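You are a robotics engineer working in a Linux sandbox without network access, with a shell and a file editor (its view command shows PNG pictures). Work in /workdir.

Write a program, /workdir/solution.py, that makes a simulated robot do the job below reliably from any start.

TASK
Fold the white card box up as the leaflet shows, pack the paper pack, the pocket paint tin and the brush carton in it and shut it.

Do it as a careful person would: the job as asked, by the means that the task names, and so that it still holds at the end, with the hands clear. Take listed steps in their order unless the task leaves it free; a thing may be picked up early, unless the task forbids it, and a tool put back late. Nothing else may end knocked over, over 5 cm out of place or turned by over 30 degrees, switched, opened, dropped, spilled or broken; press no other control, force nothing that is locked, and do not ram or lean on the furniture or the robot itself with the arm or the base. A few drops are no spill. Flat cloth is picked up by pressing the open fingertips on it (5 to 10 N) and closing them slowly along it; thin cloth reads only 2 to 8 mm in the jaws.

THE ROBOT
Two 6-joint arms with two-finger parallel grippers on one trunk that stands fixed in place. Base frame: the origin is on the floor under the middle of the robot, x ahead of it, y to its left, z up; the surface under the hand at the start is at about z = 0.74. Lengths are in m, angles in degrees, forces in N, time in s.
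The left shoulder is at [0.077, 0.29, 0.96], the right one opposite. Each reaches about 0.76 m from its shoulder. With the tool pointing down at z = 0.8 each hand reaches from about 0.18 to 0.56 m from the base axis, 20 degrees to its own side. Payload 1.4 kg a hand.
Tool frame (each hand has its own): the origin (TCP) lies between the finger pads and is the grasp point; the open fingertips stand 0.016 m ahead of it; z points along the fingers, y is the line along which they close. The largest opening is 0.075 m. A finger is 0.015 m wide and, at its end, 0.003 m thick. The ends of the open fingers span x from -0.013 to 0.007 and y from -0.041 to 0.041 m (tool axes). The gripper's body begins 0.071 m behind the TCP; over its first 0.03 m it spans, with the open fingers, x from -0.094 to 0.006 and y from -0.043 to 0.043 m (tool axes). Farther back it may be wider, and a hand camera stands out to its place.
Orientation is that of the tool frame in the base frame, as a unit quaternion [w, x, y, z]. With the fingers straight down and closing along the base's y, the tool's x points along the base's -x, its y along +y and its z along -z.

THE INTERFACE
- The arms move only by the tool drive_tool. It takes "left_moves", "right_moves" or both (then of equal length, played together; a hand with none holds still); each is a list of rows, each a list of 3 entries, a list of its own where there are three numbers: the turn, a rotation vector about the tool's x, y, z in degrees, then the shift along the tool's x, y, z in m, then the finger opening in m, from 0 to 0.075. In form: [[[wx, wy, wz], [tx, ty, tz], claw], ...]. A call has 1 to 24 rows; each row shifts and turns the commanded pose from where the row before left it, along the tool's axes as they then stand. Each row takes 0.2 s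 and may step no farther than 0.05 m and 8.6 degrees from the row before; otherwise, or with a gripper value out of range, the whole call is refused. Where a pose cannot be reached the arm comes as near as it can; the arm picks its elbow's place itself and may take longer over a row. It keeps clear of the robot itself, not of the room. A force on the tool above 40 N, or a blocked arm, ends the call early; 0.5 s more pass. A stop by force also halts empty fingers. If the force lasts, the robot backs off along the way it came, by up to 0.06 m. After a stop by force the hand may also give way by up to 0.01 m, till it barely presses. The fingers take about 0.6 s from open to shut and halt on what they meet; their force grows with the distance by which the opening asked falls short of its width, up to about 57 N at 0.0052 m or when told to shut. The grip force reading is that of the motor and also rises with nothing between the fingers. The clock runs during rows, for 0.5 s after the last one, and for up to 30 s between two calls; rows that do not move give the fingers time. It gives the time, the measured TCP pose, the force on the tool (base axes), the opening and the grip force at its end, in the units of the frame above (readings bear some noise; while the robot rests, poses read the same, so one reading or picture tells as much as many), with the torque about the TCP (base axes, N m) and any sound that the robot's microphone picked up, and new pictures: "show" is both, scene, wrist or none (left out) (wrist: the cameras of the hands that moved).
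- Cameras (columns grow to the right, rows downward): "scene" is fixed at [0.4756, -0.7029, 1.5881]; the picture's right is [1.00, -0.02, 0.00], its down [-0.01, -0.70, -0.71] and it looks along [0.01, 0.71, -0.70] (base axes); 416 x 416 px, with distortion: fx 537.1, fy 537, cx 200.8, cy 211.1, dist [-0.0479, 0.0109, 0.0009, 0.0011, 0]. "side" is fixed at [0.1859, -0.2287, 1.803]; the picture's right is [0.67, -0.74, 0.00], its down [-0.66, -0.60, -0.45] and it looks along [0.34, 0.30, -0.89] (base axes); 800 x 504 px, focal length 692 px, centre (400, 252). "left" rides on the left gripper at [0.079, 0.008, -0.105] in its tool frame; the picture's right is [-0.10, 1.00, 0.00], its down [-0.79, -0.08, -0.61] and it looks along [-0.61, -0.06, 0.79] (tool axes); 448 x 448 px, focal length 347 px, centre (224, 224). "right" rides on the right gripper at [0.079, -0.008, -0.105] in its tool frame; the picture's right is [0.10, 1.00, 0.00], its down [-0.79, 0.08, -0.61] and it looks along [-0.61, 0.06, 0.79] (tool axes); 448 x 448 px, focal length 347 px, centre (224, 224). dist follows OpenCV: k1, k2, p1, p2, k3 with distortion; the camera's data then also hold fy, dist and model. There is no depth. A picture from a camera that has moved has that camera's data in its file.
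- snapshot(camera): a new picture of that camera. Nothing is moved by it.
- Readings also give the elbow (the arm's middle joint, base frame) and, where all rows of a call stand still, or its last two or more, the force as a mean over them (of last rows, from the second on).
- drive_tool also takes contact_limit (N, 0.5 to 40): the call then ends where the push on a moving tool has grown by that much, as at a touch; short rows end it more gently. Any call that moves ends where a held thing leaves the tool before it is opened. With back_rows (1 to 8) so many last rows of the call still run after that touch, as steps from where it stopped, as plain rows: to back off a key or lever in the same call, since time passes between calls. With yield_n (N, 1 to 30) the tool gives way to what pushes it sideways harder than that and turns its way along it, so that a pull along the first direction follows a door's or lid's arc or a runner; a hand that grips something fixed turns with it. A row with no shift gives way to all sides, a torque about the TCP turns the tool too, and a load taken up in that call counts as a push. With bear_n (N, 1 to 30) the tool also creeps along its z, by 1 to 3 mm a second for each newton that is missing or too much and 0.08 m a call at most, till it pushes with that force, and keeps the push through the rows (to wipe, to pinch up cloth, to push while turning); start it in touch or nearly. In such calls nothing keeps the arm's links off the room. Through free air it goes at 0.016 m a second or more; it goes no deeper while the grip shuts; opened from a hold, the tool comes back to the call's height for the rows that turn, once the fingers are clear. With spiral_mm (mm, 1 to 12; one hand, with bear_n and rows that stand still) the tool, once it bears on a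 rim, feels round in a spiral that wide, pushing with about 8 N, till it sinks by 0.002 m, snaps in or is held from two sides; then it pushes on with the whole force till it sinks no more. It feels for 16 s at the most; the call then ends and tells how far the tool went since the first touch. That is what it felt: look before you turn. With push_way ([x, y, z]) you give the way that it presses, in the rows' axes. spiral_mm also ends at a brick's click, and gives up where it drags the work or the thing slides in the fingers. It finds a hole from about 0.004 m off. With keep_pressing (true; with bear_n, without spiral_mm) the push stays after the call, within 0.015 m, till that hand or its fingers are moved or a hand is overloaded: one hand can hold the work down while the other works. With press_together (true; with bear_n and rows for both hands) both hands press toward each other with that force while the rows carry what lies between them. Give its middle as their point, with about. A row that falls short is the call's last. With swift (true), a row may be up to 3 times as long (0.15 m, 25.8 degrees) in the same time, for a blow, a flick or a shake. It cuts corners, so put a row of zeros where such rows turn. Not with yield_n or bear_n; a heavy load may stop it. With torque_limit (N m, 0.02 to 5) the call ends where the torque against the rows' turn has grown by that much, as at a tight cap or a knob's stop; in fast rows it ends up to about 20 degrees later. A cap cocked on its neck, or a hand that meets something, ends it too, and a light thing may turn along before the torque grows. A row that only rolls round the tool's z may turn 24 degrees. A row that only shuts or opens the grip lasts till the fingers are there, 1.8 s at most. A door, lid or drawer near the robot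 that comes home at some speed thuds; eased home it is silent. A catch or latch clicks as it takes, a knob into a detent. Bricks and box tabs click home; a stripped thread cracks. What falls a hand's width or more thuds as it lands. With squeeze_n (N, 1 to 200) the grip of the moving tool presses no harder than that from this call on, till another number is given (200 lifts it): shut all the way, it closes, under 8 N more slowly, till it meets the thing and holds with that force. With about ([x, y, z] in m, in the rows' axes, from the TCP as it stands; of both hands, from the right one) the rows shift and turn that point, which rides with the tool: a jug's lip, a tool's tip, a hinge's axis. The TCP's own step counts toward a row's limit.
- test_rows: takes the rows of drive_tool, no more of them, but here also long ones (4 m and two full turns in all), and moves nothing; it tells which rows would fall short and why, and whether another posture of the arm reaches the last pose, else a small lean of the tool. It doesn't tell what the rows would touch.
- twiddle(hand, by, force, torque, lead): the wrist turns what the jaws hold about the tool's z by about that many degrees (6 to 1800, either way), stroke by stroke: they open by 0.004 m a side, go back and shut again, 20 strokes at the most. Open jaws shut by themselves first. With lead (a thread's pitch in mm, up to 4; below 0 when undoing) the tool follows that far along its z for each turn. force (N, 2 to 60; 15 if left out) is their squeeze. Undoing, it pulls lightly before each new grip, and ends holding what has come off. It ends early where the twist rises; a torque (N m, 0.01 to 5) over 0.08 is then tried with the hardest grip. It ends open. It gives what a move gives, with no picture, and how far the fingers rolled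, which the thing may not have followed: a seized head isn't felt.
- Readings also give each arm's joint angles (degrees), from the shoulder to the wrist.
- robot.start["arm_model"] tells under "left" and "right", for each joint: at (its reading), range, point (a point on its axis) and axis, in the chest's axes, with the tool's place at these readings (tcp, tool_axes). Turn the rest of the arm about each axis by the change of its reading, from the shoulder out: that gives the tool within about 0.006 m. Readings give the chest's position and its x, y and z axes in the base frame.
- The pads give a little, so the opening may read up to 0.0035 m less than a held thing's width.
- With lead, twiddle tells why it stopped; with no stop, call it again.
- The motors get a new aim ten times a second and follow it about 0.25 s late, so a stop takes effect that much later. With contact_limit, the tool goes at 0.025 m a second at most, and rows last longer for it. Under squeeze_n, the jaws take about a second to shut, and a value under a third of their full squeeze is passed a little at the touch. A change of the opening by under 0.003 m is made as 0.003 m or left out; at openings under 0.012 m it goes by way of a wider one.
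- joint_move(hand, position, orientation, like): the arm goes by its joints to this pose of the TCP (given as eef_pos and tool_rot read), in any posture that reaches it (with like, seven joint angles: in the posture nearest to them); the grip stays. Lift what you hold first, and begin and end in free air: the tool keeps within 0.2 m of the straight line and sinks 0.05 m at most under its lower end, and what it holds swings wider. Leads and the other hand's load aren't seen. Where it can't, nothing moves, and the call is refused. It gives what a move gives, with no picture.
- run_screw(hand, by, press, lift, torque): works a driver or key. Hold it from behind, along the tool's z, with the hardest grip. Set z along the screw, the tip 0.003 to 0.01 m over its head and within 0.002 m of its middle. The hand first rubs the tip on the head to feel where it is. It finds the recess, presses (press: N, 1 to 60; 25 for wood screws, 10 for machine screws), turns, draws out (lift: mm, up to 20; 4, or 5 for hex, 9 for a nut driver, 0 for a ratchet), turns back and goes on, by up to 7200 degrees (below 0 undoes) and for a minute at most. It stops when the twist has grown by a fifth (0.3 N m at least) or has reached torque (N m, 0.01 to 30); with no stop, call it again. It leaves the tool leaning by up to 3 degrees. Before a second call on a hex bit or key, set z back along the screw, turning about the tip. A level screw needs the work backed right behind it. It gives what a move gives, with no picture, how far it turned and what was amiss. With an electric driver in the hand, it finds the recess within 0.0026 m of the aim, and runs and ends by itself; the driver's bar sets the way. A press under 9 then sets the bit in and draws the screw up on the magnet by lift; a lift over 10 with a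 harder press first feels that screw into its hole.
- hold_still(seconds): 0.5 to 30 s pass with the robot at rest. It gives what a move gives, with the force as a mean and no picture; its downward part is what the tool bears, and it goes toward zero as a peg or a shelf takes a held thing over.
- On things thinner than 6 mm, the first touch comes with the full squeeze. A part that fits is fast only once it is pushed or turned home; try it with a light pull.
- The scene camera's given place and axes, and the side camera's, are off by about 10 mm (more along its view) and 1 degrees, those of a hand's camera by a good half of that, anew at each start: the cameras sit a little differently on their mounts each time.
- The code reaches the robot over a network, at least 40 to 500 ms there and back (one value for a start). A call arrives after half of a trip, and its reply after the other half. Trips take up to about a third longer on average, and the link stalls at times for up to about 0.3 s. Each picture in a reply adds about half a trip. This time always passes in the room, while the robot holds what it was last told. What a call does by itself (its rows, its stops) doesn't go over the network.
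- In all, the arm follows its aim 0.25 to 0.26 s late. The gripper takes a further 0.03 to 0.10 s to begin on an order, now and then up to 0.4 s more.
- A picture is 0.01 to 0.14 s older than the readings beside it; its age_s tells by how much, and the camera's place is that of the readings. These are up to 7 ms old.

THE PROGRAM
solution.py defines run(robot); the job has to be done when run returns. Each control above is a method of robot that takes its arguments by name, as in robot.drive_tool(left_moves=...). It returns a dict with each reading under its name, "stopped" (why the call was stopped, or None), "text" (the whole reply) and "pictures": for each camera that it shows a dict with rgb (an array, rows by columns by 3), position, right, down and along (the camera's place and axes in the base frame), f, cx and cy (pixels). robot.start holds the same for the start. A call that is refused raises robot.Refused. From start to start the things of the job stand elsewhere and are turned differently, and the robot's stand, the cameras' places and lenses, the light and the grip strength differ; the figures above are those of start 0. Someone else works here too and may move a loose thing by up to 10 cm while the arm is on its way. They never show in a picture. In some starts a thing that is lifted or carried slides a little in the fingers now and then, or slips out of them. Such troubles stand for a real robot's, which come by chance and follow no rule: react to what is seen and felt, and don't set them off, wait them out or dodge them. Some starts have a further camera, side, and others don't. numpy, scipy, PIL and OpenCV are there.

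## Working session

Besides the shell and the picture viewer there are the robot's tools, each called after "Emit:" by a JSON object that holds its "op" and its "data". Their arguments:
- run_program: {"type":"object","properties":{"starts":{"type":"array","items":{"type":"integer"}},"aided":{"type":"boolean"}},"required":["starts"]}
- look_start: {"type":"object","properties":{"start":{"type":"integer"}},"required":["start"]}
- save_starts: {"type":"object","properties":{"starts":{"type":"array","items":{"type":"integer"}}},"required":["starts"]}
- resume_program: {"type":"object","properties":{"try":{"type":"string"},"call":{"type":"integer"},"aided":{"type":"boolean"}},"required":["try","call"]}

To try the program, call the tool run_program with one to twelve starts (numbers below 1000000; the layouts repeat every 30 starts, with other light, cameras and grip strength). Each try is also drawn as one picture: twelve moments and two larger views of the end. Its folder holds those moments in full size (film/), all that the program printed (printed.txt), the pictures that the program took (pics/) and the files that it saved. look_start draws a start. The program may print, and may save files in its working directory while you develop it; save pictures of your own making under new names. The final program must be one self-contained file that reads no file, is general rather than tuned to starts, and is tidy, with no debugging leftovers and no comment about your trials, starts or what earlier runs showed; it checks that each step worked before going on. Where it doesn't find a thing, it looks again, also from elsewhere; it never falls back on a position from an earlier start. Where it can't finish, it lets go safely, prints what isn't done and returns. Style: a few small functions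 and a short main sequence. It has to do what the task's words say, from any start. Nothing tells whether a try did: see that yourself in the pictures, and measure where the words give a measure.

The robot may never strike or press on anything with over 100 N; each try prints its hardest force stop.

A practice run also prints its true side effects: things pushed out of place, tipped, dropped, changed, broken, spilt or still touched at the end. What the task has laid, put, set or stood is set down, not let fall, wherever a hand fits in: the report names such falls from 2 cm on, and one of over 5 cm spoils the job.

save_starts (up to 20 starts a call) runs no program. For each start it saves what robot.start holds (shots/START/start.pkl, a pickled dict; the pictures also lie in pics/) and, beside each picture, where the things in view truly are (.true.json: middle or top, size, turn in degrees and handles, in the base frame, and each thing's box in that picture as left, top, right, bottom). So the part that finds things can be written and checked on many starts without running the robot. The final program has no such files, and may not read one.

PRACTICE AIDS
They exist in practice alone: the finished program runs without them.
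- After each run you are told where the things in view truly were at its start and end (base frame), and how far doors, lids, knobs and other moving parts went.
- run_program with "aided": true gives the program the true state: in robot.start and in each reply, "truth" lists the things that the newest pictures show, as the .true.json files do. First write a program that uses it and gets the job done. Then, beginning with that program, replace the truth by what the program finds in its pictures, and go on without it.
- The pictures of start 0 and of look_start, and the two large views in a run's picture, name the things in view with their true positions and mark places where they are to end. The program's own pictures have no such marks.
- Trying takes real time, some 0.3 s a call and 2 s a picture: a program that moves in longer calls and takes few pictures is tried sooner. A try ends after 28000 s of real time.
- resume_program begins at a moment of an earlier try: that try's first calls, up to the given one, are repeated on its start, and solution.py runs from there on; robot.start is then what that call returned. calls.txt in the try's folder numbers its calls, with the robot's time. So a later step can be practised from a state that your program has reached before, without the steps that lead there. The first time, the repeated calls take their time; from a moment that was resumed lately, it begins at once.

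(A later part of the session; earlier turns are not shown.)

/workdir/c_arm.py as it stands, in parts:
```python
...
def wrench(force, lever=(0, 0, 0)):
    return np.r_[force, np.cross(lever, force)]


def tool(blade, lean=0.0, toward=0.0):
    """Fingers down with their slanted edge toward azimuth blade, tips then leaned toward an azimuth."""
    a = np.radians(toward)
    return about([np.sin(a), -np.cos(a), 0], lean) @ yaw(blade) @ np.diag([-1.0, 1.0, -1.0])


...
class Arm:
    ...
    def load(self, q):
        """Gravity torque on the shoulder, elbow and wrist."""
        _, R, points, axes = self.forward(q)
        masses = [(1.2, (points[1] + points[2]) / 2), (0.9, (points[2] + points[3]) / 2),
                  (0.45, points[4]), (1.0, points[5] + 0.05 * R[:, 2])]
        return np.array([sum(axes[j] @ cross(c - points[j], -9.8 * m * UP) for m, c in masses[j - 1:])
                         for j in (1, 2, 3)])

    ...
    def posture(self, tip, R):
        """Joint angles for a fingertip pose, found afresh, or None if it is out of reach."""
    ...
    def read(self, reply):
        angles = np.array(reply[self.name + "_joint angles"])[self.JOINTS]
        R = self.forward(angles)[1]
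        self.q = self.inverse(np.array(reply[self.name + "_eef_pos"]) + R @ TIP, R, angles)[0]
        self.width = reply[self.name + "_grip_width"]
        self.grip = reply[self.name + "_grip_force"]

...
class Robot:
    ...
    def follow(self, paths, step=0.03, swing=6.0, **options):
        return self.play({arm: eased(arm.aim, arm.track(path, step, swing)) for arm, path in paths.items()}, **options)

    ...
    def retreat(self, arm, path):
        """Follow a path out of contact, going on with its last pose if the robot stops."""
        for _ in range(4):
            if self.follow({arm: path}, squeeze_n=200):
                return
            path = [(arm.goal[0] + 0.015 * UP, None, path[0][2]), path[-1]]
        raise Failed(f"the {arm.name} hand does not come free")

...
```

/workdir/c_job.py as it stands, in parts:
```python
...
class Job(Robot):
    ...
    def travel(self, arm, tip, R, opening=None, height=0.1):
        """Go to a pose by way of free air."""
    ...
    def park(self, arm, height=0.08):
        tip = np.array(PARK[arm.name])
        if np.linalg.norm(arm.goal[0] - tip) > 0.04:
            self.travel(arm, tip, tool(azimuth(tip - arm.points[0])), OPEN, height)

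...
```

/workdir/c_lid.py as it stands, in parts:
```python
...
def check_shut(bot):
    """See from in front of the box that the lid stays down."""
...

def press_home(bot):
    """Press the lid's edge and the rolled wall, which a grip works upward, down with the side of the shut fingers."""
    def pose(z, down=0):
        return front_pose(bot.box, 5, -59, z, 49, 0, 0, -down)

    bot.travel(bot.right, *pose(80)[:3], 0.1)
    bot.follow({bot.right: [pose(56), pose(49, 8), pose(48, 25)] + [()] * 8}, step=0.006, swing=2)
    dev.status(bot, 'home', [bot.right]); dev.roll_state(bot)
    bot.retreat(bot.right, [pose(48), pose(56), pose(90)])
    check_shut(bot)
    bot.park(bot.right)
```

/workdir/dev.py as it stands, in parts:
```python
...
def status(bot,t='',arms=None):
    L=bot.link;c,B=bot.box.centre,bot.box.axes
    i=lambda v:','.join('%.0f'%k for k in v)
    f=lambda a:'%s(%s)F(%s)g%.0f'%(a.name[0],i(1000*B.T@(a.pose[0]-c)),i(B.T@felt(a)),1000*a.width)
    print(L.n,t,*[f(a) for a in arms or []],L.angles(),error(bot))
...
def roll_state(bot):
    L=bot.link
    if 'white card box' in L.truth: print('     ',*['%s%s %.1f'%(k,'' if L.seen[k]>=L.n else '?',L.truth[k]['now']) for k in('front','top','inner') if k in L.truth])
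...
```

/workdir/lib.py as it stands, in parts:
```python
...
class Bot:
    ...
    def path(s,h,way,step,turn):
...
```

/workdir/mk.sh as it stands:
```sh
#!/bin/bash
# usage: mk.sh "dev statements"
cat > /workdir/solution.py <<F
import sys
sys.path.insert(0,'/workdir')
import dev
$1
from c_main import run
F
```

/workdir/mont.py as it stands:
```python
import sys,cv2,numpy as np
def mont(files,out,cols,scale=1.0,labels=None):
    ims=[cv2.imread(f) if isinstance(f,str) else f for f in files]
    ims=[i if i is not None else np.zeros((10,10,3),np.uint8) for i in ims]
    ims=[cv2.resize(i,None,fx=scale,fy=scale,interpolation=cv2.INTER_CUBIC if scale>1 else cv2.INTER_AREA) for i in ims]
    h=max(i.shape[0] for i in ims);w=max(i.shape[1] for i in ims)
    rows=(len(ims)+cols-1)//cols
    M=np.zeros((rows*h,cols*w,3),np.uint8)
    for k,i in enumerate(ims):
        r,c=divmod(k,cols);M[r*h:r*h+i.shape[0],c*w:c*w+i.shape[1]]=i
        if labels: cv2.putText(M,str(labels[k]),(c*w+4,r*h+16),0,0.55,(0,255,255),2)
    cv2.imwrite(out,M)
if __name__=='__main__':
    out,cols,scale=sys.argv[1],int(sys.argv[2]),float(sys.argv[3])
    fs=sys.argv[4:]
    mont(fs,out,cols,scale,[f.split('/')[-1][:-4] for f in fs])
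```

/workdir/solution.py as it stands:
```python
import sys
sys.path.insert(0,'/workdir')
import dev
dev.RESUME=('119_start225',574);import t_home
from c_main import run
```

```bash
cd /workdir && sed -n '26,$p' runs/129_start225/log.txt; ls runs/129_start225/pics | tail -8
```

```text
      front 89.6 top 77.7 inner 101.3
== press the front edge home t=1367 real=164 saved at 615
      front 89.6 top 77.7 inner 101.3
619 home r(-7,-61,51)F(1,0,-13)g0 LB=90 back=88 lid=95 RB=90 flap=83 | -4 -2 1 t0
      front 90.5 top 79.1 inner 101.3
622 home r(-9,-62,47)F(0,-0,-19)g0 inner=88 top=93 | -4 -2 1 t0
      front 90.5 top 93.1 inner 87.5
623 home r(-10,-64,43)F(0,-0,-23)g0  | -4 -2 1 t0
      front 90.5 top 93.8 inner 86.8
624 home r(-11,-65,40)F(-0,-1,-25)g0  | -4 -2 1 t0
      front 90.5 top 93.9 inner 86.7
625 home r(-11,-65,38)F(-0,-1,-28)g0  | -4 -2 1 t0
      front 90.5 top 93.9 inner 86.6
      front 89.5 top 93.8 inner 86.6
      back 88 lid 95 flap 83 LW 88 RW 89
      front 89.5 top 93.8 inner 86.6
      back 88 lid 95 flap 83 LW 88 RW 89
The box is folded, packed and shut.
688_right.json
688_right.png
689_side.json
689_side.png
691_right.json
691_right.png
692_side.json
692_side.png
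```

```bash
cd /workdir && python3 mont.py /tmp/a.png 2 1 runs/129_start225/pics/688_right.png runs/129_start225/pics/689_side.png runs/129_start225/pics/68[0-7]_right.png runs/129_start225/pics/68[0-7]_side.png
```

```text
(no output)
```

View /tmp/a.png

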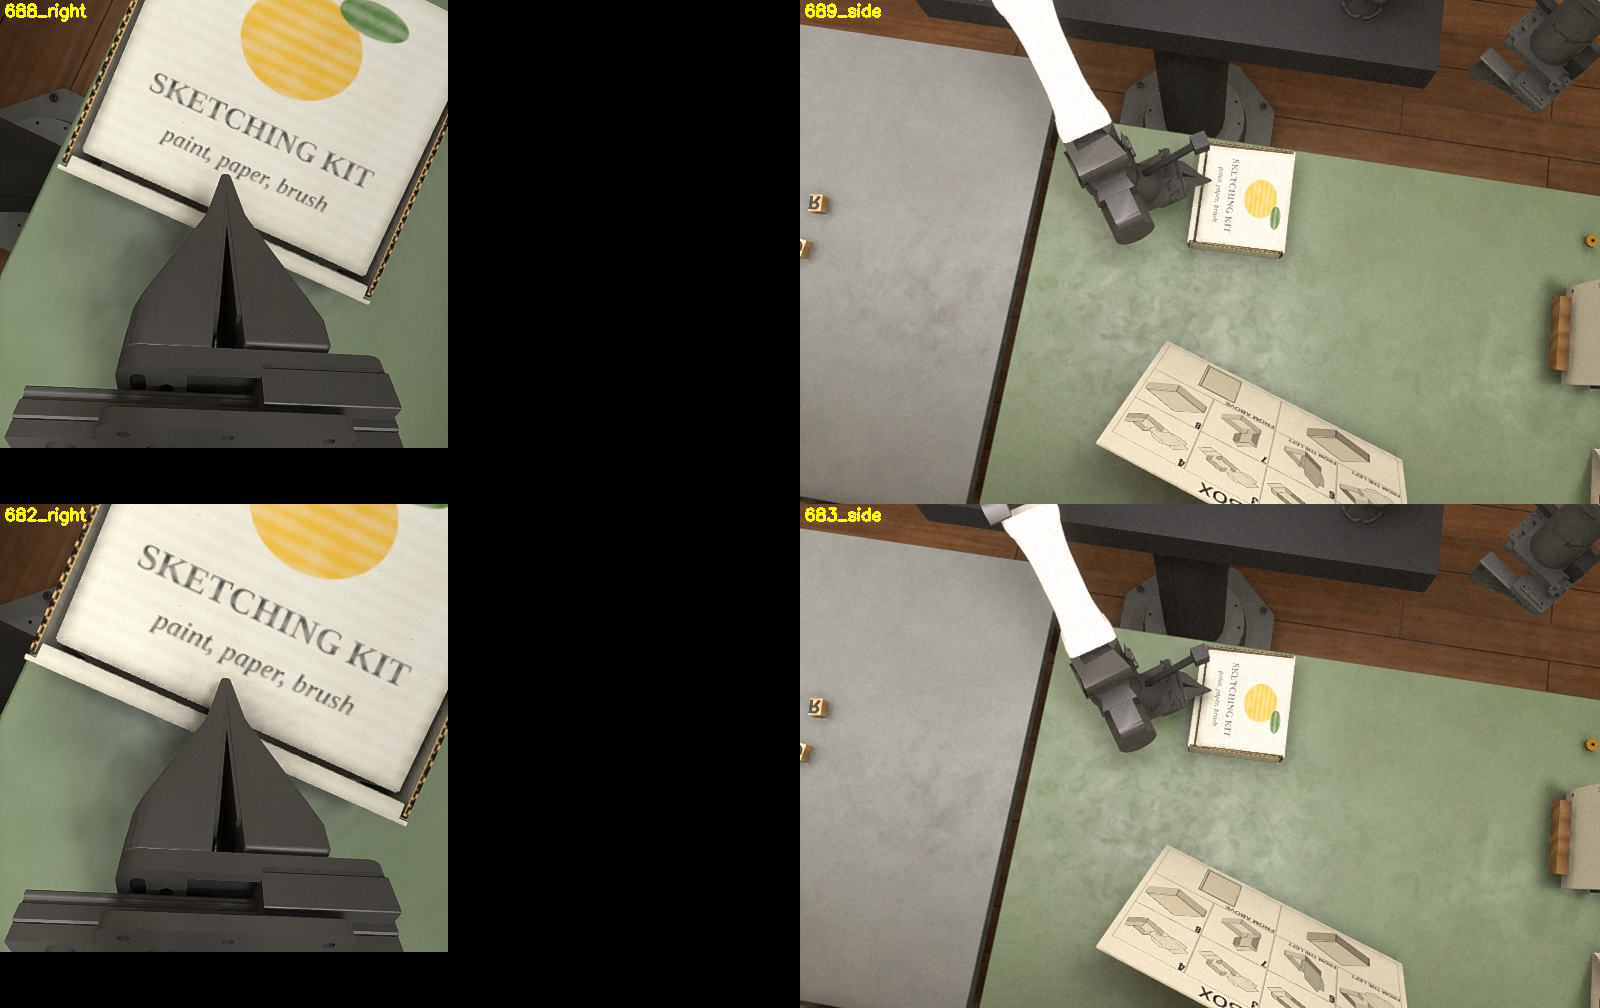

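```bash
cd /workdir && cat > /tmp/reach.py <<'E'
import sys,pickle,glob
sys.path.insert(0,'/workdir')
from c_lid import *
sts=[pickle.load(open(f,'rb')) for f in sorted(glob.glob('shots/*/start.pkl'))[:4]]
arms=[Arm(st,'right') for st in sts]
for x,blade,toward in ((-4,-70,110),(-4,-66,114),(-4,-66,105),(-4,-62,100),(-15,-66,108),(-4,-60,95)):
    bad=[];n=0
    for a in arms:
      for X in (385,410,440):
        for Y in (115,150,185):
          for w in (-10,0,10):
            box=Box([X,Y,w],np.zeros(len(NAMES)))
            n+=1
            if any(a.posture(box.at(x,-57,z),box.axes@tool(blade,36,toward)) is None for z in (100,50)): bad.append((X,Y,w))
    print(x,blade,toward,len(bad),n,sorted(set(bad))[:12])
E
python3 /tmp/reach.py; grep -h "see back" runs/11[0-9]_start*/log.txt | awk '{print $8,$9,$10}' | tr '\n' ';' | cut -c1-1200
```

```text
-4 -70 110 36 108 [(385, 115, -10), (385, 150, -10), (385, 185, -10), (410, 150, -10), (410, 185, -10), (440, 150, -10), (440, 150, 10), (440, 185, -10), (440, 185, 10)]
-4 -66 114 32 108 [(385, 150, -10), (385, 185, -10), (410, 185, -10), (410, 185, 10), (440, 115, 10), (440, 150, 10), (440, 185, -10), (440, 185, 10)]
-4 -66 105 24 108 [(385, 150, -10), (385, 185, -10), (410, 150, -10), (410, 185, -10), (440, 185, -10), (440, 185, 10)]
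-4 -62 100 8 108 [(385, 185, -10), (410, 185, -10)]
-15 -66 108 24 108 [(385, 150, -10), (385, 185, -10), (410, 150, -10), (410, 185, -10), (440, 185, -10), (440, 185, 10)]
-4 -60 95 4 108 [(385, 185, -10)]
402 151 -1;405 150 -0;406 149 -0;400 154 1;417 148 -0;401 149 -0;401 158 1;403 137 0;415 134 -0;404 152 1;405 150 0;405 153 0;409 155 0;411 140 -1;401 156 0;403 143 0;401 154 1;408 137 -2;408 148 -1;400 160 -0;404 154 0;409 162 0;404 149 -0;403 138 -0;403 146 -1;401 153 1;404 164 1;403 155 1;401 144 1;407 156 -0;402 158 1;404 153 1;407 167 -0;402 160 1;401 158 1;407 150 3;403 153 1;
```

```bash
cd /workdir && python3 - <<'E'
s=open('c_lid.py').read()
i=s.index('def press_home')
s=s[:i]+'''def press_home(bot):
    """Press the rolled wall, which a grip works upward, down again with the fingers' slanted edge."""
    def pose(z, down=0):
        return bot.box.at(-4, -58, z), bot.box.axes @ tool(-62, 37, 102), 0.0, wrench(-down * UP)

    bot.travel(bot.right, *pose(80)[:3], 0.1)
    bot.follow({bot.right: [pose(60), pose(52, 6), pose(52, 22)] + [()] * 6}, step=0.006, swing=2)
    dev.status(bot, 'home', [bot.right]); dev.roll_state(bot)
    bot.retreat(bot.right, [pose(52), pose(60), pose(90)])
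    check_shut(bot)
    bot.park(bot.right)
'''
open('c_lid.py','w').write(s)
E
./mk.sh ""
```

```text
(no output)
```

Emit:
{"op": "run_program", "data": {"starts": [255,264,265,266,267,268,269]}}

```text
start 255: the program ran to its end; ended at 1180 s after 627 calls; force stops 0; side effects: none; picture: runs/130_start255/film.png
truly, at the start (base frame, m): white card box middle [0.421, 0.216, 0.741], turned 12.0 degrees; paper pack middle [0.533, -0.023, 0.748], turned 111.0 degrees; white card box inside top [0.421, 0.218, 0.743], turned 12.0 degrees; pocket paint tin middle [0.349, -0.106, 0.749], turned 116.0 degrees; brush carton middle [0.568, -0.179, 0.748], turned -114.0 degrees; white card box left side middle [0.312, 0.193, 0.741], turned to 0.0 degrees (shut 90.0, open 0.0); white card box left back ear middle [0.291, 0.292, 0.741], turned to 0.0 degrees (shut 90.0, open 0.0); white card box back wall middle [0.4, 0.316, 0.741], turned to -0.0 degrees (shut 90.0, open 0.0); white card box left front ear middle [0.334, 0.093, 0.741], turned to -0.0 degrees (shut 90.0, open 0.0); white card box front wall middle [0.443, 0.117, 0.741], turned to -0.0 degrees (shut 90.0, open 0.0); white card box left lid wing middle [0.28, 0.392, 0.741], turned to 0.0 degrees (shut 90.0, open 0.0); white card box wall top middle [0.449, 0.089, 0.741], turned to -0.0 degrees (shut 90.0, open 0.0); white card box lid middle [0.379, 0.41, 0.741], turned to -0.0 degrees (shut 90.0, open 0.0); white card box right side middle [0.53, 0.24, 0.741], turned to 0.0 degrees (shut 90.0, open 0.0); white card box inner wall middle [0.455, 0.062, 0.741], turned to -0.0 degrees (shut 90.0, open 0.0); white card box right back ear middle [0.509, 0.339, 0.741], turned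 to 0.0 degrees (shut 90.0, open 0.0)
truly, at the end (base frame, m): white card box middle [0.398, 0.152, 0.741], turned 1.0 degrees; paper pack middle [0.375, 0.186, 0.751], turned 1.0 degrees; white card box inside top [0.398, 0.154, 0.743], turned 1.0 degrees; pocket paint tin middle [0.376, 0.126, 0.752], turned 2.0 degrees; brush carton middle [0.45, 0.154, 0.751], turned 90.0 degrees; white card box left back ear middle [0.337, 0.224, 0.767], turned to 89.4 degrees (shut 90.0, open 0.0); white card box back wall middle [0.396, 0.23, 0.767], turned to 87.6 degrees (shut 90.0, open 0.0); white card box left lid wing middle [0.315, 0.155, 0.77], turned to 87.9 degrees (shut 90.0, open 0.0); white card box left side middle [0.311, 0.15, 0.767], turned to 89.5 degrees (shut 90.0, open 0.0); brass thumb nut middle [0.369, 0.75, 0.746], turned -90.0 degrees; white card box right back ear middle [0.455, 0.227, 0.767], turned to 89.4 degrees (shut 90.0, open 0.0); white card box lid middle [0.398, 0.159, 0.79], turned to 93.9 degrees (shut 90.0, open 0.0)
truly, parts that move: white card box left side turns from 90 (shut) to 0 (open) degrees: 0 at the start, 0 to 136.5 on the way, 89.5 at the end; white card box left back ear turns from 90 (shut) to 0 (open) degrees: 0 at the start, -4 to 159.9 on the way, 89.4 at the end; white card box back wall turns from 90 (shut) to 0 (open) degrees: -0 at the start, -1.2 to 90.5 on the way, 87.6 at the end; white card box left front ear turns from 90 (shut) to 0 (open) degrees: -0 at the start, -4.1 to 154.4 on the way, 89.6 at the end; white card box front wall turns from 90 (shut) to 0 (open) degrees: -0 at the start, -0.5 to 90.8 on the way, 89.4 at the end; white card box left lid wing turns from 90 (shut) to 0 (open) degrees: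 0 at the start, 0 to 148.4 on the way, 87.9 at the end; white card box wall top turns from 90 (shut) to 0 (open) degrees: -0 at the start, -0.2 to 92.3 on the way, 91 at the end; white card box lid turns from 90 (shut) to 0 (open) degrees: -0 at the start, -1 to 94.1 on the way, 93.9 at the end

start 264: the program ran to its end; ended at 1270 s after 684 calls; force stops 0; side effects: none; picture: runs/130_start264/film.png
truly, at the start (base frame, m): white card box middle [0.546, 0.135, 0.741], turned 18.0 degrees; paper pack middle [0.465, -0.123, 0.748], turned 62.0 degrees; white card box inside top [0.545, 0.137, 0.743], turned 18.0 degrees; pocket paint tin middle [0.41, -0.244, 0.749], turned 6.0 degrees; brush carton middle [0.727, -0.155, 0.748], turned -144.0 degrees; white card box left back ear middle [0.408, 0.197, 0.741], turned to 0.0 degrees (shut 90.0, open 0.0); white card box left side middle [0.439, 0.101, 0.741], turned to 0.0 degrees (shut 90.0, open 0.0); white card box left lid wing middle [0.388, 0.296, 0.741], turned to 0.0 degrees (shut 90.0, open 0.0); white card box back wall middle [0.514, 0.232, 0.741], turned to -0.0 degrees (shut 90.0, open 0.0); white card box left front ear middle [0.471, 0.003, 0.741], turned to -0.0 degrees (shut 90.0, open 0.0); white card box lid middle [0.485, 0.324, 0.741], turned to 0.0 degrees (shut 90.0, open 0.0); white card box front wall middle [0.577, 0.038, 0.741], turned to -0.0 degrees (shut 90.0, open 0.0); white card box lid flap middle [0.457, 0.411, 0.741], turned to 0.0 degrees (shut 90.0, open 0.0); white card box wall top middle [0.586, 0.011, 0.741], turned to -0.0 degrees (shut 90.0, open 0.0); white card box right back ear middle [0.621, 0.266, 0.741], turned to 0.0 degrees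 (shut 90.0, open 0.0); white card box right lid wing middle [0.58, 0.358, 0.741], turned to 0.0 degrees (shut 90.0, open 0.0)
truly, at the end (base frame, m): white card box middle [0.417, 0.15, 0.741], turned 0.0 degrees; paper pack middle [0.391, 0.187, 0.751], turned 0.0 degrees; white card box inside top [0.417, 0.152, 0.743], turned 0.0 degrees; pocket paint tin middle [0.395, 0.126, 0.752], turned 1.0 degrees; brush carton middle [0.465, 0.146, 0.751], turned 89.0 degrees; white card box left back ear middle [0.359, 0.224, 0.767], turned to 90.0 degrees (shut 90.0, open 0.0); brass thumb nut middle [0.419, 0.65, 0.746], turned -90.0 degrees; white card box back wall middle [0.417, 0.228, 0.767], turned to 87.7 degrees (shut 90.0, open 0.0); brass thumb nut middle [0.419, 0.71, 0.746], turned -90.0 degrees; white card box left lid wing middle [0.334, 0.155, 0.769], turned to 87.9 degrees (shut 90.0, open 0.0); white card box left side middle [0.33, 0.151, 0.767], turned to 89.7 degrees (shut 90.0, open 0.0); white card box right back ear middle [0.476, 0.224, 0.767], turned to 89.4 degrees (shut 90.0, open 0.0); white card box lid middle [0.417, 0.157, 0.788], turned to 94.9 degrees (shut 90.0, open 0.0); white page block middle [0.584, 0.616, 0.801], turned 0.0 degrees
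truly, parts that move: white card box left back ear turns from 90 (shut) to 0 (open) degrees: 0 at the start, 0 to 160.7 on the way, 90 at the end; white card box left side turns from 90 (shut) to 0 (open) degrees: 0 at the start, 0 to 132.7 on the way, 89.7 at the end; white card box left lid wing turns from 90 (shut) to 0 (open) degrees: 0 at the start, 0 to 148.9 on the way, 87.9 at the end; white card box back wall turns from 90 (shut) to 0 (open) degrees: -0 at the start, -1.8 to 90.6 on the way, 87.7 at the end; white card box left front ear turns from 90 (shut) to 0 (open) degrees: -0 at the start, -1.6 to 153.9 on the way, 89.6 at the end; white card box lid turns from 90 (shut) to 0 (open) degrees: 0 at the start, -0.9 to 94.9 on the way, 94.9 at the end; white card box front wall turns from 90 (shut) to 0 (open) degrees: -0 at the start, -4.9 to 91.2 on the way, 89.5 at the end; white card box lid flap turns from 90 (shut) to 0 (open) degrees: 0 at the start, 0 to 106.8 on the way, 83.4 at the end

start 265: the program ran to its end; ended at 1283 s after 630 calls; force stops 0; side effects: none; picture: runs/130_start265/film.png
truly, at the start (base frame, m): white card box middle [0.542, 0.153, 0.741], turned 38.0 degrees; paper pack middle [0.565, -0.253, 0.748], turned -2.0 degrees; white card box inside top [0.541, 0.155, 0.743], turned 38.0 degrees; pocket paint tin middle [0.426, -0.149, 0.749], turned 88.0 degrees; brush carton middle [0.58, -0.134, 0.748], turned 121.0 degrees; white card box left back ear middle [0.392, 0.163, 0.741], turned to 0.0 degrees (shut 90.0, open 0.0); white card box left side middle [0.455, 0.084, 0.741], turned to 0.0 degrees (shut 90.0, open 0.0); white card box left lid wing middle [0.338, 0.248, 0.741],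 turned to 0.0 degrees (shut 90.0, open 0.0); white card box back wall middle [0.479, 0.233, 0.741], turned to -0.0 degrees (shut 90.0, open 0.0); white card box lid middle [0.419, 0.309, 0.741], turned to -0.0 degrees (shut 90.0, open 0.0); white card box left front ear middle [0.519, 0.004, 0.741], turned to -0.0 degrees (shut 90.0, open 0.0); white card box lid flap middle [0.362, 0.381, 0.741], turned to 0.0 degrees (shut 90.0, open 0.0); white card box front wall middle [0.606, 0.074, 0.741], turned to -0.0 degrees (shut 90.0, open 0.0); white card box wall top middle [0.623, 0.051, 0.741], turned to -0.0 degrees (shut 90.0, open 0.0); white card box right back ear middle [0.567, 0.302, 0.741], turned to 0.0 degrees (shut 90.0, open 0.0); white card box right lid wing middle [0.496, 0.374, 0.741], turned to 0.0 degrees (shut 90.0, open 0.0)
truly, at the end (base frame, m): white card box middle [0.405, 0.147, 0.741], turned -1.0 degrees; paper pack middle [0.382, 0.183, 0.751], turned -1.0 degrees; white card box inside top [0.405, 0.149, 0.743], turned -1.0 degrees; pocket paint tin middle [0.383, 0.123, 0.752], turned -1.0 degrees; brush carton middle [0.455, 0.152, 0.751], turned 88.0 degrees; brass thumb nut middle [0.419, 0.6, 0.746], turned -90.0 degrees; white card box left back ear middle [0.348, 0.222, 0.767], turned to 89.4 degrees (shut 90.0, open 0.0); brass thumb nut middle [0.419, 0.66, 0.746], turned -90.0 degrees; white card box back wall middle [0.406, 0.225, 0.767], turned to 87.5 degrees (shut 90.0, open 0.0); white card box left lid wing middle [0.322, 0.153, 0.771], turned to 87.9 degrees (shut 90.0, open 0.0); white card box left side middle [0.318, 0.149, 0.767], turned to 89.7 degrees (shut 90.0, open 0.0); white card box right back ear middle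 [0.465, 0.22, 0.767], turned to 89.4 degrees (shut 90.0, open 0.0); white card box lid middle [0.405, 0.154, 0.79], turned to 93.8 degrees (shut 90.0, open 0.0); white page block middle [0.584, 0.566, 0.801], turned 0.0 degrees; blue divider middle [0.59, 0.611, 0.801], turned 0.0 degrees
truly, parts that move: white card box left back ear turns from 90 (shut) to 0 (open) degrees: 0 at the start, -6.8 to 160.4 on the way, 89.4 at the end; white card box left side turns from 90 (shut) to 0 (open) degrees: 0 at the start, 0 to 137.9 on the way, 89.7 at the end; white card box left lid wing turns from 90 (shut) to 0 (open) degrees: 0 at the start, 0 to 152.9 on the way, 87.9 at the end; white card box back wall turns from 90 (shut) to 0 (open) degrees: -0 at the start, -1.3 to 90.5 on the way, 87.5 at the end; white card box lid turns from 90 (shut) to 0 (open) degrees: -0 at the start, -0.6 to 94.9 on the way, 93.8 at the end; white card box left front ear turns from 90 (shut) to 0 (open) degrees: -0 at the start, -6.9 to 154 on the way, 89.6 at the end; white card box lid flap turns from 90 (shut) to 0 (open) degrees: 0 at the start, 0 to 105.8 on the way, 84.7 at the end; white card box front wall turns from 90 (shut) to 0 (open) degrees: -0 at the start, -1.2 to 91.1 on the way, 89.5 at the end

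start 266: the program ran to its end; ended at 1376 s after 689 calls; force stops 0; side effects: none; picture: runs/130_start266/film.png
truly, at the start (base frame, m): white card box middle [0.495, 0.257, 0.741], turned 9.0 degrees; paper pack middle [0.432, -0.096, 0.748], turned -76.0 degrees; white card box inside top [0.495, 0.259, 0.743], turned 9.0 degrees; pocket paint tin middle [0.322, -0.067, 0.749], turned 36.0 degrees; brush carton middle [0.595, -0.096, 0.748], turned -162.0 degrees; white card box left side middle [0.384, 0.241, 0.741], turned to 0.0 degrees (shut 90.0, open 0.0); white card box left front ear middle [0.4, 0.139, 0.741], turned to -0.0 degrees (shut 90.0, open 0.0); white card box left back ear middle [0.369, 0.341, 0.741], turned to 0.0 degrees (shut 90.0, open 0.0); white card box inner wall middle [0.519, 0.101, 0.741], turned to -0.0 degrees (shut 90.0, open 0.0); white card box wall top middle [0.514, 0.129, 0.741], turned to -0.0 degrees (shut 90.0, open 0.0); white card box front wall middle [0.51, 0.157, 0.741], turned to -0.0 degrees (shut 90.0, open 0.0); white card box back wall middle [0.479, 0.358, 0.741], turned to -0.0 degrees (shut 90.0, open 0.0); white card box left lid wing middle [0.364, 0.441, 0.741], turned to 0.0 degrees (shut 90.0, open 0.0); white card box lid middle [0.465, 0.453, 0.741], turned to 0.0 degrees (shut 90.0, open 0.0); white card box right side middle [0.605, 0.274, 0.741], turned to 0.0 degrees (shut 90.0, open 0.0); white card box right front ear middle [0.621, 0.173, 0.741], turned to -0.0 degrees (shut 90.0, open 0.0)
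truly, at the end (base frame, m): white card box middle [0.413, 0.153, 0.741], turned 0.0 degrees; paper pack middle [0.389, 0.188, 0.751], turned 180.0 degrees; white card box inside top [0.413, 0.154, 0.743], turned 0.0 degrees; pocket paint tin middle [0.391, 0.127, 0.752], turned 0.0 degrees; brush carton middle [0.464, 0.156, 0.751], turned 90.0 degrees; white card box left back ear middle [0.355, 0.226, 0.767], turned to 89.4 degrees (shut 90.0, open 0.0); brass thumb nut middle [0.319, 0.75, 0.746], turned -90.0 degrees; white card box back wall middle [0.414, 0.23, 0.767], turned to 87.6 degrees (shut 90.0, open 0.0); white card box left lid wing middle [0.331, 0.158, 0.77], turned to 87.9 degrees (shut 90.0, open 0.0); white card box left side middle [0.327, 0.153, 0.767], turned to 89.7 degrees (shut 90.0, open 0.0); white page block middle [0.484, 0.716, 0.801], turned 0.0 degrees; white card box right back ear middle [0.473, 0.226, 0.767], turned to 89.4 degrees (shut 90.0, open 0.0); white card box lid middle [0.413, 0.16, 0.789], turned to 94.0 degrees (shut 90.0, open 0.0); brass thumb nut middle [0.319, 0.81, 0.746], turned -90.0 degrees; blue divider middle [0.49, 0.761, 0.801], turned 0.0 degrees
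truly, parts that move: white card box left side turns from 90 (shut) to 0 (open) degrees: 0 at the start, 0 to 138.5 on the way, 89.7 at the end; white card box left front ear turns from 90 (shut) to 0 (open) degrees: -0 at the start, -8.1 to 154.4 on the way, 89.6 at the end; white card box left back ear turns from 90 (shut) to 0 (open) degrees: 0 at the start, -8.1 to 159.8 on the way, 89.4 at the end; white card box inner wall turns from 90 (shut) to 0 (open) degrees: -0 at the start, -0 to 123.5 on the way, 86.8 at the end; white card box wall top turns from 90 (shut) to 0 (open) degrees: -0 at the start, -0.1 to 93.7 on the way, 93.2 at the end; white card box front wall turns from 90 (shut) to 0 (open) degrees: -0 at the start, -1.5 to 91 on the way, 89.5 at the end; white card box back wall turns from 90 (shut) to 0 (open) degrees: -0 at the start, -1.5 to 90.5 on the way, 87.6 at the end; white card box left lid wing turns from 90 (shut) to 0 (open) degrees: 0 at the start, 0 to 148.9 on the way, 87.9 at the end

start 267: the program ran to its end; ended at 405 s after 208 calls; force stops 0; side effects: none; picture: runs/130_start267/film.png
truly, at the start (base frame, m): white card box middle [0.498, 0.18, 0.741], turned -33.0 degrees; paper pack middle [0.5, -0.081, 0.748], turned -116.0 degrees; white card box inside top [0.499, 0.182, 0.743], turned -33.0 degrees; pocket paint tin middle [0.673, -0.099, 0.749], turned -93.0 degrees; brush carton middle [0.771, -0.176, 0.748], turned 28.0 degrees; white card box left front ear middle [0.349, 0.154, 0.741], turned to -0.0 degrees (shut 90.0, open 0.0); white card box left side middle [0.404, 0.24, 0.741], turned to -0.0 degrees (shut 90.0, open 0.0); white card box wall top middle [0.428, 0.071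, 0.741], turned to -0.0 degrees (shut 90.0, open 0.0); white card box front wall middle [0.443, 0.095, 0.741], turned to -0.0 degrees (shut 90.0, open 0.0); white card box inner wall middle [0.413, 0.047, 0.741], turned to 0.0 degrees (shut 90.0, open 0.0); white card box left back ear middle [0.458, 0.326, 0.741], turned to 0.0 degrees (shut 90.0, open 0.0); white card box right front ear middle [0.537, 0.034, 0.741], turned to -0.0 degrees (shut 90.0, open 0.0); white card box back wall middle [0.553, 0.266, 0.741], turned to -0.0 degrees (shut 90.0, open 0.0); white card box right side middle [0.592, 0.12, 0.741], turned to 0.0 degrees (shut 90.0, open 0.0); white card box left lid wing middle [0.521, 0.405, 0.741], turned to 0.0 degrees (shut 90.0, open 0.0); white card box right back ear middle [0.646, 0.206, 0.741], turned to 0.0 degrees (shut 90.0, open 0.0)
truly, at the end (base frame, m): white card box middle [0.412, 0.203, 0.742], turned 2.0 degrees; paper pack middle [0.5, -0.081, 0.748], turned -116.0 degrees; white card box inside top [0.412, 0.205, 0.743], turned 2.0 degrees; pocket paint tin middle [0.673, -0.099, 0.749], turned -93.0 degrees; brush carton middle [0.771, -0.176, 0.748], turned 28.0 degrees; white card box left lid wing middle [0.305, 0.401, 0.742], turned to 0.0 degrees (shut 90.0, open 0.0); white card box lid flap middle [0.404, 0.493, 0.742], turned to 0.0 degrees (shut 90.0, open 0.0); white card box left back ear middle [0.346, 0.274, 0.772], turned to 91.4 degrees (shut 90.0, open 0.0); white card box lid middle [0.406, 0.401, 0.741], turned to 0.1 degrees (shut 90.0, open 0.0); white card box back wall middle [0.409, 0.305, 0.742], turned to -0.1 degrees (shut 90.0, open 0.0); white card box left side middle [0.321, 0.2, 0.766],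 turned to 77.7 degrees (shut 90.0, open 0.0); brass thumb nut middle [0.419, 0.65, 0.746], turned -90.0 degrees; white card box right lid wing middle [0.507, 0.407, 0.742], turned to 0.7 degrees (shut 90.0, open 0.0); white card box right back ear middle [0.476, 0.276, 0.773], turned to 94.8 degrees (shut 90.0, open 0.0); brass thumb nut middle [0.419, 0.71, 0.746], turned -90.0 degrees
truly, parts that move: white card box left front ear turns from 90 (shut) to 0 (open) degrees: -0 at the start, -2.8 to -0 on the way, -1.1 at the end; white card box left side turns from 90 (shut) to 0 (open) degrees: -0 at the start, -0 to 135.8 on the way, 77.7 at the end; white card box wall top turns from 90 (shut) to 0 (open) degrees: -0 at the start, -0 to 0.2 on the way, 0.2 at the end; white card box front wall turns from 90 (shut) to 0 (open) degrees: -0 at the start, -0.1 to 0.6 on the way, 0 at the end; white card box inner wall turns from 90 (shut) to 0 (open) degrees: 0 at the start, 0 to 0.1 on the way, 0.1 at the end; white card box left back ear turns from 90 (shut) to 0 (open) degrees: 0 at the start, -2.8 to 160.6 on the way, 91.4 at the end; white card box right front ear turns from 90 (shut) to 0 (open) degrees: -0 at the start, -11.6 to 0.3 on the way, 0.3 at the end; white card box back wall turns from 90 (shut) to 0 (open) degrees: -0 at the start, -1 to 1.4 on the way, -0.1 at the end

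start 268: the program ran to its end; ended at 1141 s after 611 calls; force stops 0; side effects: none; picture: runs/130_start268/film.png
truly, at the start (base frame, m): white card box middle [0.457, 0.154, 0.741], turned 5.0 degrees; paper pack middle [0.413, -0.107, 0.748], turned -107.0 degrees; white card box inside top [0.457, 0.155, 0.743], turned 5.0 degrees; pocket paint tin middle [0.316, -0.038, 0.749], turned -77.0 degrees; brush carton middle [0.527, -0.089, 0.748], turned -153.0 degrees; white card box left side middle [0.346, 0.144, 0.741], turned to 0.0 degrees (shut 90.0, open 0.0); white card box left front ear middle [0.355, 0.042, 0.741], turned to -0.0 degrees (shut 90.0, open 0.0); white card box left back ear middle [0.337, 0.244, 0.741], turned to 0.0 degrees (shut 90.0, open 0.0); white card box front wall middle [0.466, 0.052, 0.741], turned to -0.0 degrees (shut 90.0, open 0.0); white card box back wall middle [0.448, 0.255, 0.741], turned to -0.0 degrees (shut 90.0, open 0.0); white card box wall top middle [0.469, 0.024, 0.741], turned to -0.0 degrees (shut 90.0, open 0.0); white card box inner wall middle [0.471, -0.004, 0.741], turned to -0.0 degrees (shut 90.0, open 0.0); white card box left lid wing middle [0.338, 0.345, 0.741], turned to 0.0 degrees (shut 90.0, open 0.0); white card box lid middle [0.439, 0.351, 0.741], turned to 0.0 degrees (shut 90.0, open 0.0); white card box right side middle [0.568, 0.164, 0.741], turned to 0.0 degrees (shut 90.0, open 0.0); white card box right front ear middle [0.577, 0.062, 0.741], turned to -0.0 degrees (shut 90.0, open 0.0)
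truly, at the end (base frame, m): white card box middle [0.407, 0.156, 0.741], turned 1.0 degrees; paper pack middle [0.383, 0.191, 0.751], turned -178.0 degrees; pocket paint tin middle [0.384, 0.13, 0.752], turned -179.0 degrees; brush carton middle [0.455, 0.159, 0.751], turned 92.0 degrees; white card box left back ear middle [0.346, 0.228, 0.767], turned to 89.4 degrees (shut 90.0, open 0.0); brass thumb nut middle [0.319, 0.75, 0.746], turned -90.0 degrees; white card box back wall middle [0.405, 0.234, 0.767], turned to 87.5 degrees (shut 90.0, open 0.0); white card box left lid wing middle [0.324, 0.159, 0.771], turned to 87.9 degrees (shut 90.0, open 0.0); white card box left side middle [0.32, 0.154, 0.767], turned to 89.5 degrees (shut 90.0, open 0.0); white page block middle [0.484, 0.716, 0.801], turned 0.0 degrees; white card box right back ear middle [0.464, 0.231, 0.767], turned to 89.4 degrees (shut 90.0, open 0.0); brass thumb nut middle [0.319, 0.81, 0.746], turned -90.0 degrees; white card box lid middle [0.407, 0.163, 0.79], turned to 93.8 degrees (shut 90.0, open 0.0); blue divider middle [0.49, 0.761, 0.801], turned 0.0 degrees
truly, parts that move: white card box left side turns from 90 (shut) to 0 (open) degrees: 0 at the start, 0 to 138.1 on the way, 89.5 at the end; white card box left front ear turns from 90 (shut) to 0 (open) degrees: -0 at the start, -7.4 to 153.8 on the way, 89.6 at the end; white card box left back ear turns from 90 (shut) to 0 (open) degrees: 0 at the start, -7.3 to 159.7 on the way, 89.4 at the end; white card box front wall turns from 90 (shut) to 0 (open) degrees: -0 at the start, -2.1 to 91.1 on the way, 89.5 at the end; white card box back wall turns from 90 (shut) to 0 (open) degrees: -0 at the start, -1.5 to 90.5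 on the way, 87.5 at the end; white card box wall top turns from 90 (shut) to 0 (open) degrees: -0 at the start, -0.1 to 92.1 on the way, 91.4 at the end; white card box inner wall turns from 90 (shut) to 0 (open) degrees: -0 at the start, -0 to 123.8 on the way, 88.4 at the end; white card box left lid wing turns from 90 (shut) to 0 (open) degrees: 0 at the start, 0 to 151.3 on the way, 87.9 at the end

start 269: the program ran to its end; ended at 1255 s after 674 calls; force stops 0; side effects: none; picture: runs/130_start269/film.png
truly, at the start (base frame, m): white card box middle [0.401, 0.173, 0.741], turned 13.0 degrees; paper pack middle [0.446, -0.106, 0.748], turned 167.0 degrees; white card box inside top [0.4, 0.174, 0.743], turned 13.0 degrees; pocket paint tin middle [0.3, -0.116, 0.749], turned -1.0 degrees; brush carton middle [0.646, -0.085, 0.748], turned -82.0 degrees; white card box left side middle [0.292, 0.147, 0.741], turned to 0.0 degrees (shut 90.0, open 0.0); white card box left back ear middle [0.269, 0.246, 0.741], turned to 0.0 degrees (shut 90.0, open 0.0); white card box left front ear middle [0.315, 0.048, 0.741], turned to -0.0 degrees (shut 90.0, open 0.0); white card box back wall middle [0.378, 0.272, 0.741], turned to -0.0 degrees (shut 90.0, open 0.0); white card box front wall middle [0.424, 0.073, 0.741], turned to -0.0 degrees (shut 90.0, open 0.0); white card box left lid wing middle [0.257, 0.346, 0.741], turned to 0.0 degrees (shut 90.0, open 0.0); white card box wall top middle [0.43, 0.046, 0.741], turned to -0.0 degrees (shut 90.0, open 0.0); white card box lid middle [0.356, 0.366, 0.741], turned to 0.0 degrees (shut 90.0, open 0.0); white card box inner wall middle [0.437, 0.018, 0.741], turned to -0.0 degrees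 (shut 90.0, open 0.0); white card box right side middle [0.51, 0.198, 0.741], turned to 0.0 degrees (shut 90.0, open 0.0); white card box right back ear middle [0.487, 0.296, 0.741], turned to 0.0 degrees (shut 90.0, open 0.0)
truly, at the end (base frame, m): white card box middle [0.404, 0.151, 0.741], turned -1.0 degrees; white card box inside top [0.405, 0.152, 0.743], turned -1.0 degrees; pocket paint tin middle [0.382, 0.124, 0.752], turned -1.0 degrees; brush carton middle [0.453, 0.152, 0.755], turned 89.0 degrees; white card box left back ear middle [0.347, 0.225, 0.767], turned to 89.5 degrees (shut 90.0, open 0.0); brass thumb nut middle [0.319, 0.75, 0.746], turned -90.0 degrees; white card box back wall middle [0.405, 0.228, 0.767], turned to 89.1 degrees (shut 90.0, open 0.0); white card box left lid wing middle [0.322, 0.155, 0.769], turned to 87.9 degrees (shut 90.0, open 0.0); white card box left side middle [0.318, 0.152, 0.767], turned to 89.6 degrees (shut 90.0, open 0.0); white page block middle [0.484, 0.716, 0.801], turned 0.0 degrees; white card box right back ear middle [0.464, 0.223, 0.767], turned to 89.5 degrees (shut 90.0, open 0.0); white card box lid middle [0.405, 0.157, 0.788], turned to 93.5 degrees (shut 90.0, open 0.0); brass thumb nut middle [0.319, 0.81, 0.746], turned -90.0 degrees; blue divider middle [0.49, 0.761, 0.801], turned 0.0 degrees
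truly, parts that move: white card box left side turns from 90 (shut) to 0 (open) degrees: 0 at the start, 0 to 137.6 on the way, 89.6 at the end; white card box left back ear turns from 90 (shut) to 0 (open) degrees: 0 at the start, -6.2 to 160.1 on the way, 89.5 at the end; white card box left front ear turns from 90 (shut) to 0 (open) degrees: -0 at the start, -6.2 to 153.7 on the way, 89.6 at the end; white card box back wall turns from 90 (shut) to 0 (open) degrees: -0 at the start, -1.4 to 90.5 on the way, 89.1 at the end; white card box front wall turns from 90 (shut) to 0 (open) degrees: -0 at the start, -1.3 to 92.2 on the way, 89.5 at the end; white card box left lid wing turns from 90 (shut) to 0 (open) degrees: 0 at the start, 0 to 148.4 on the way, 87.9 at the end; white card box wall top turns from 90 (shut) to 0 (open) degrees: -0 at the start, -0.1 to 92.4 on the way, 92.2 at the end; white card box lid turns from 90 (shut) to 0 (open) degrees: 0 at the start, -0.6 to 93.5 on the way, 93.5 at the end
```

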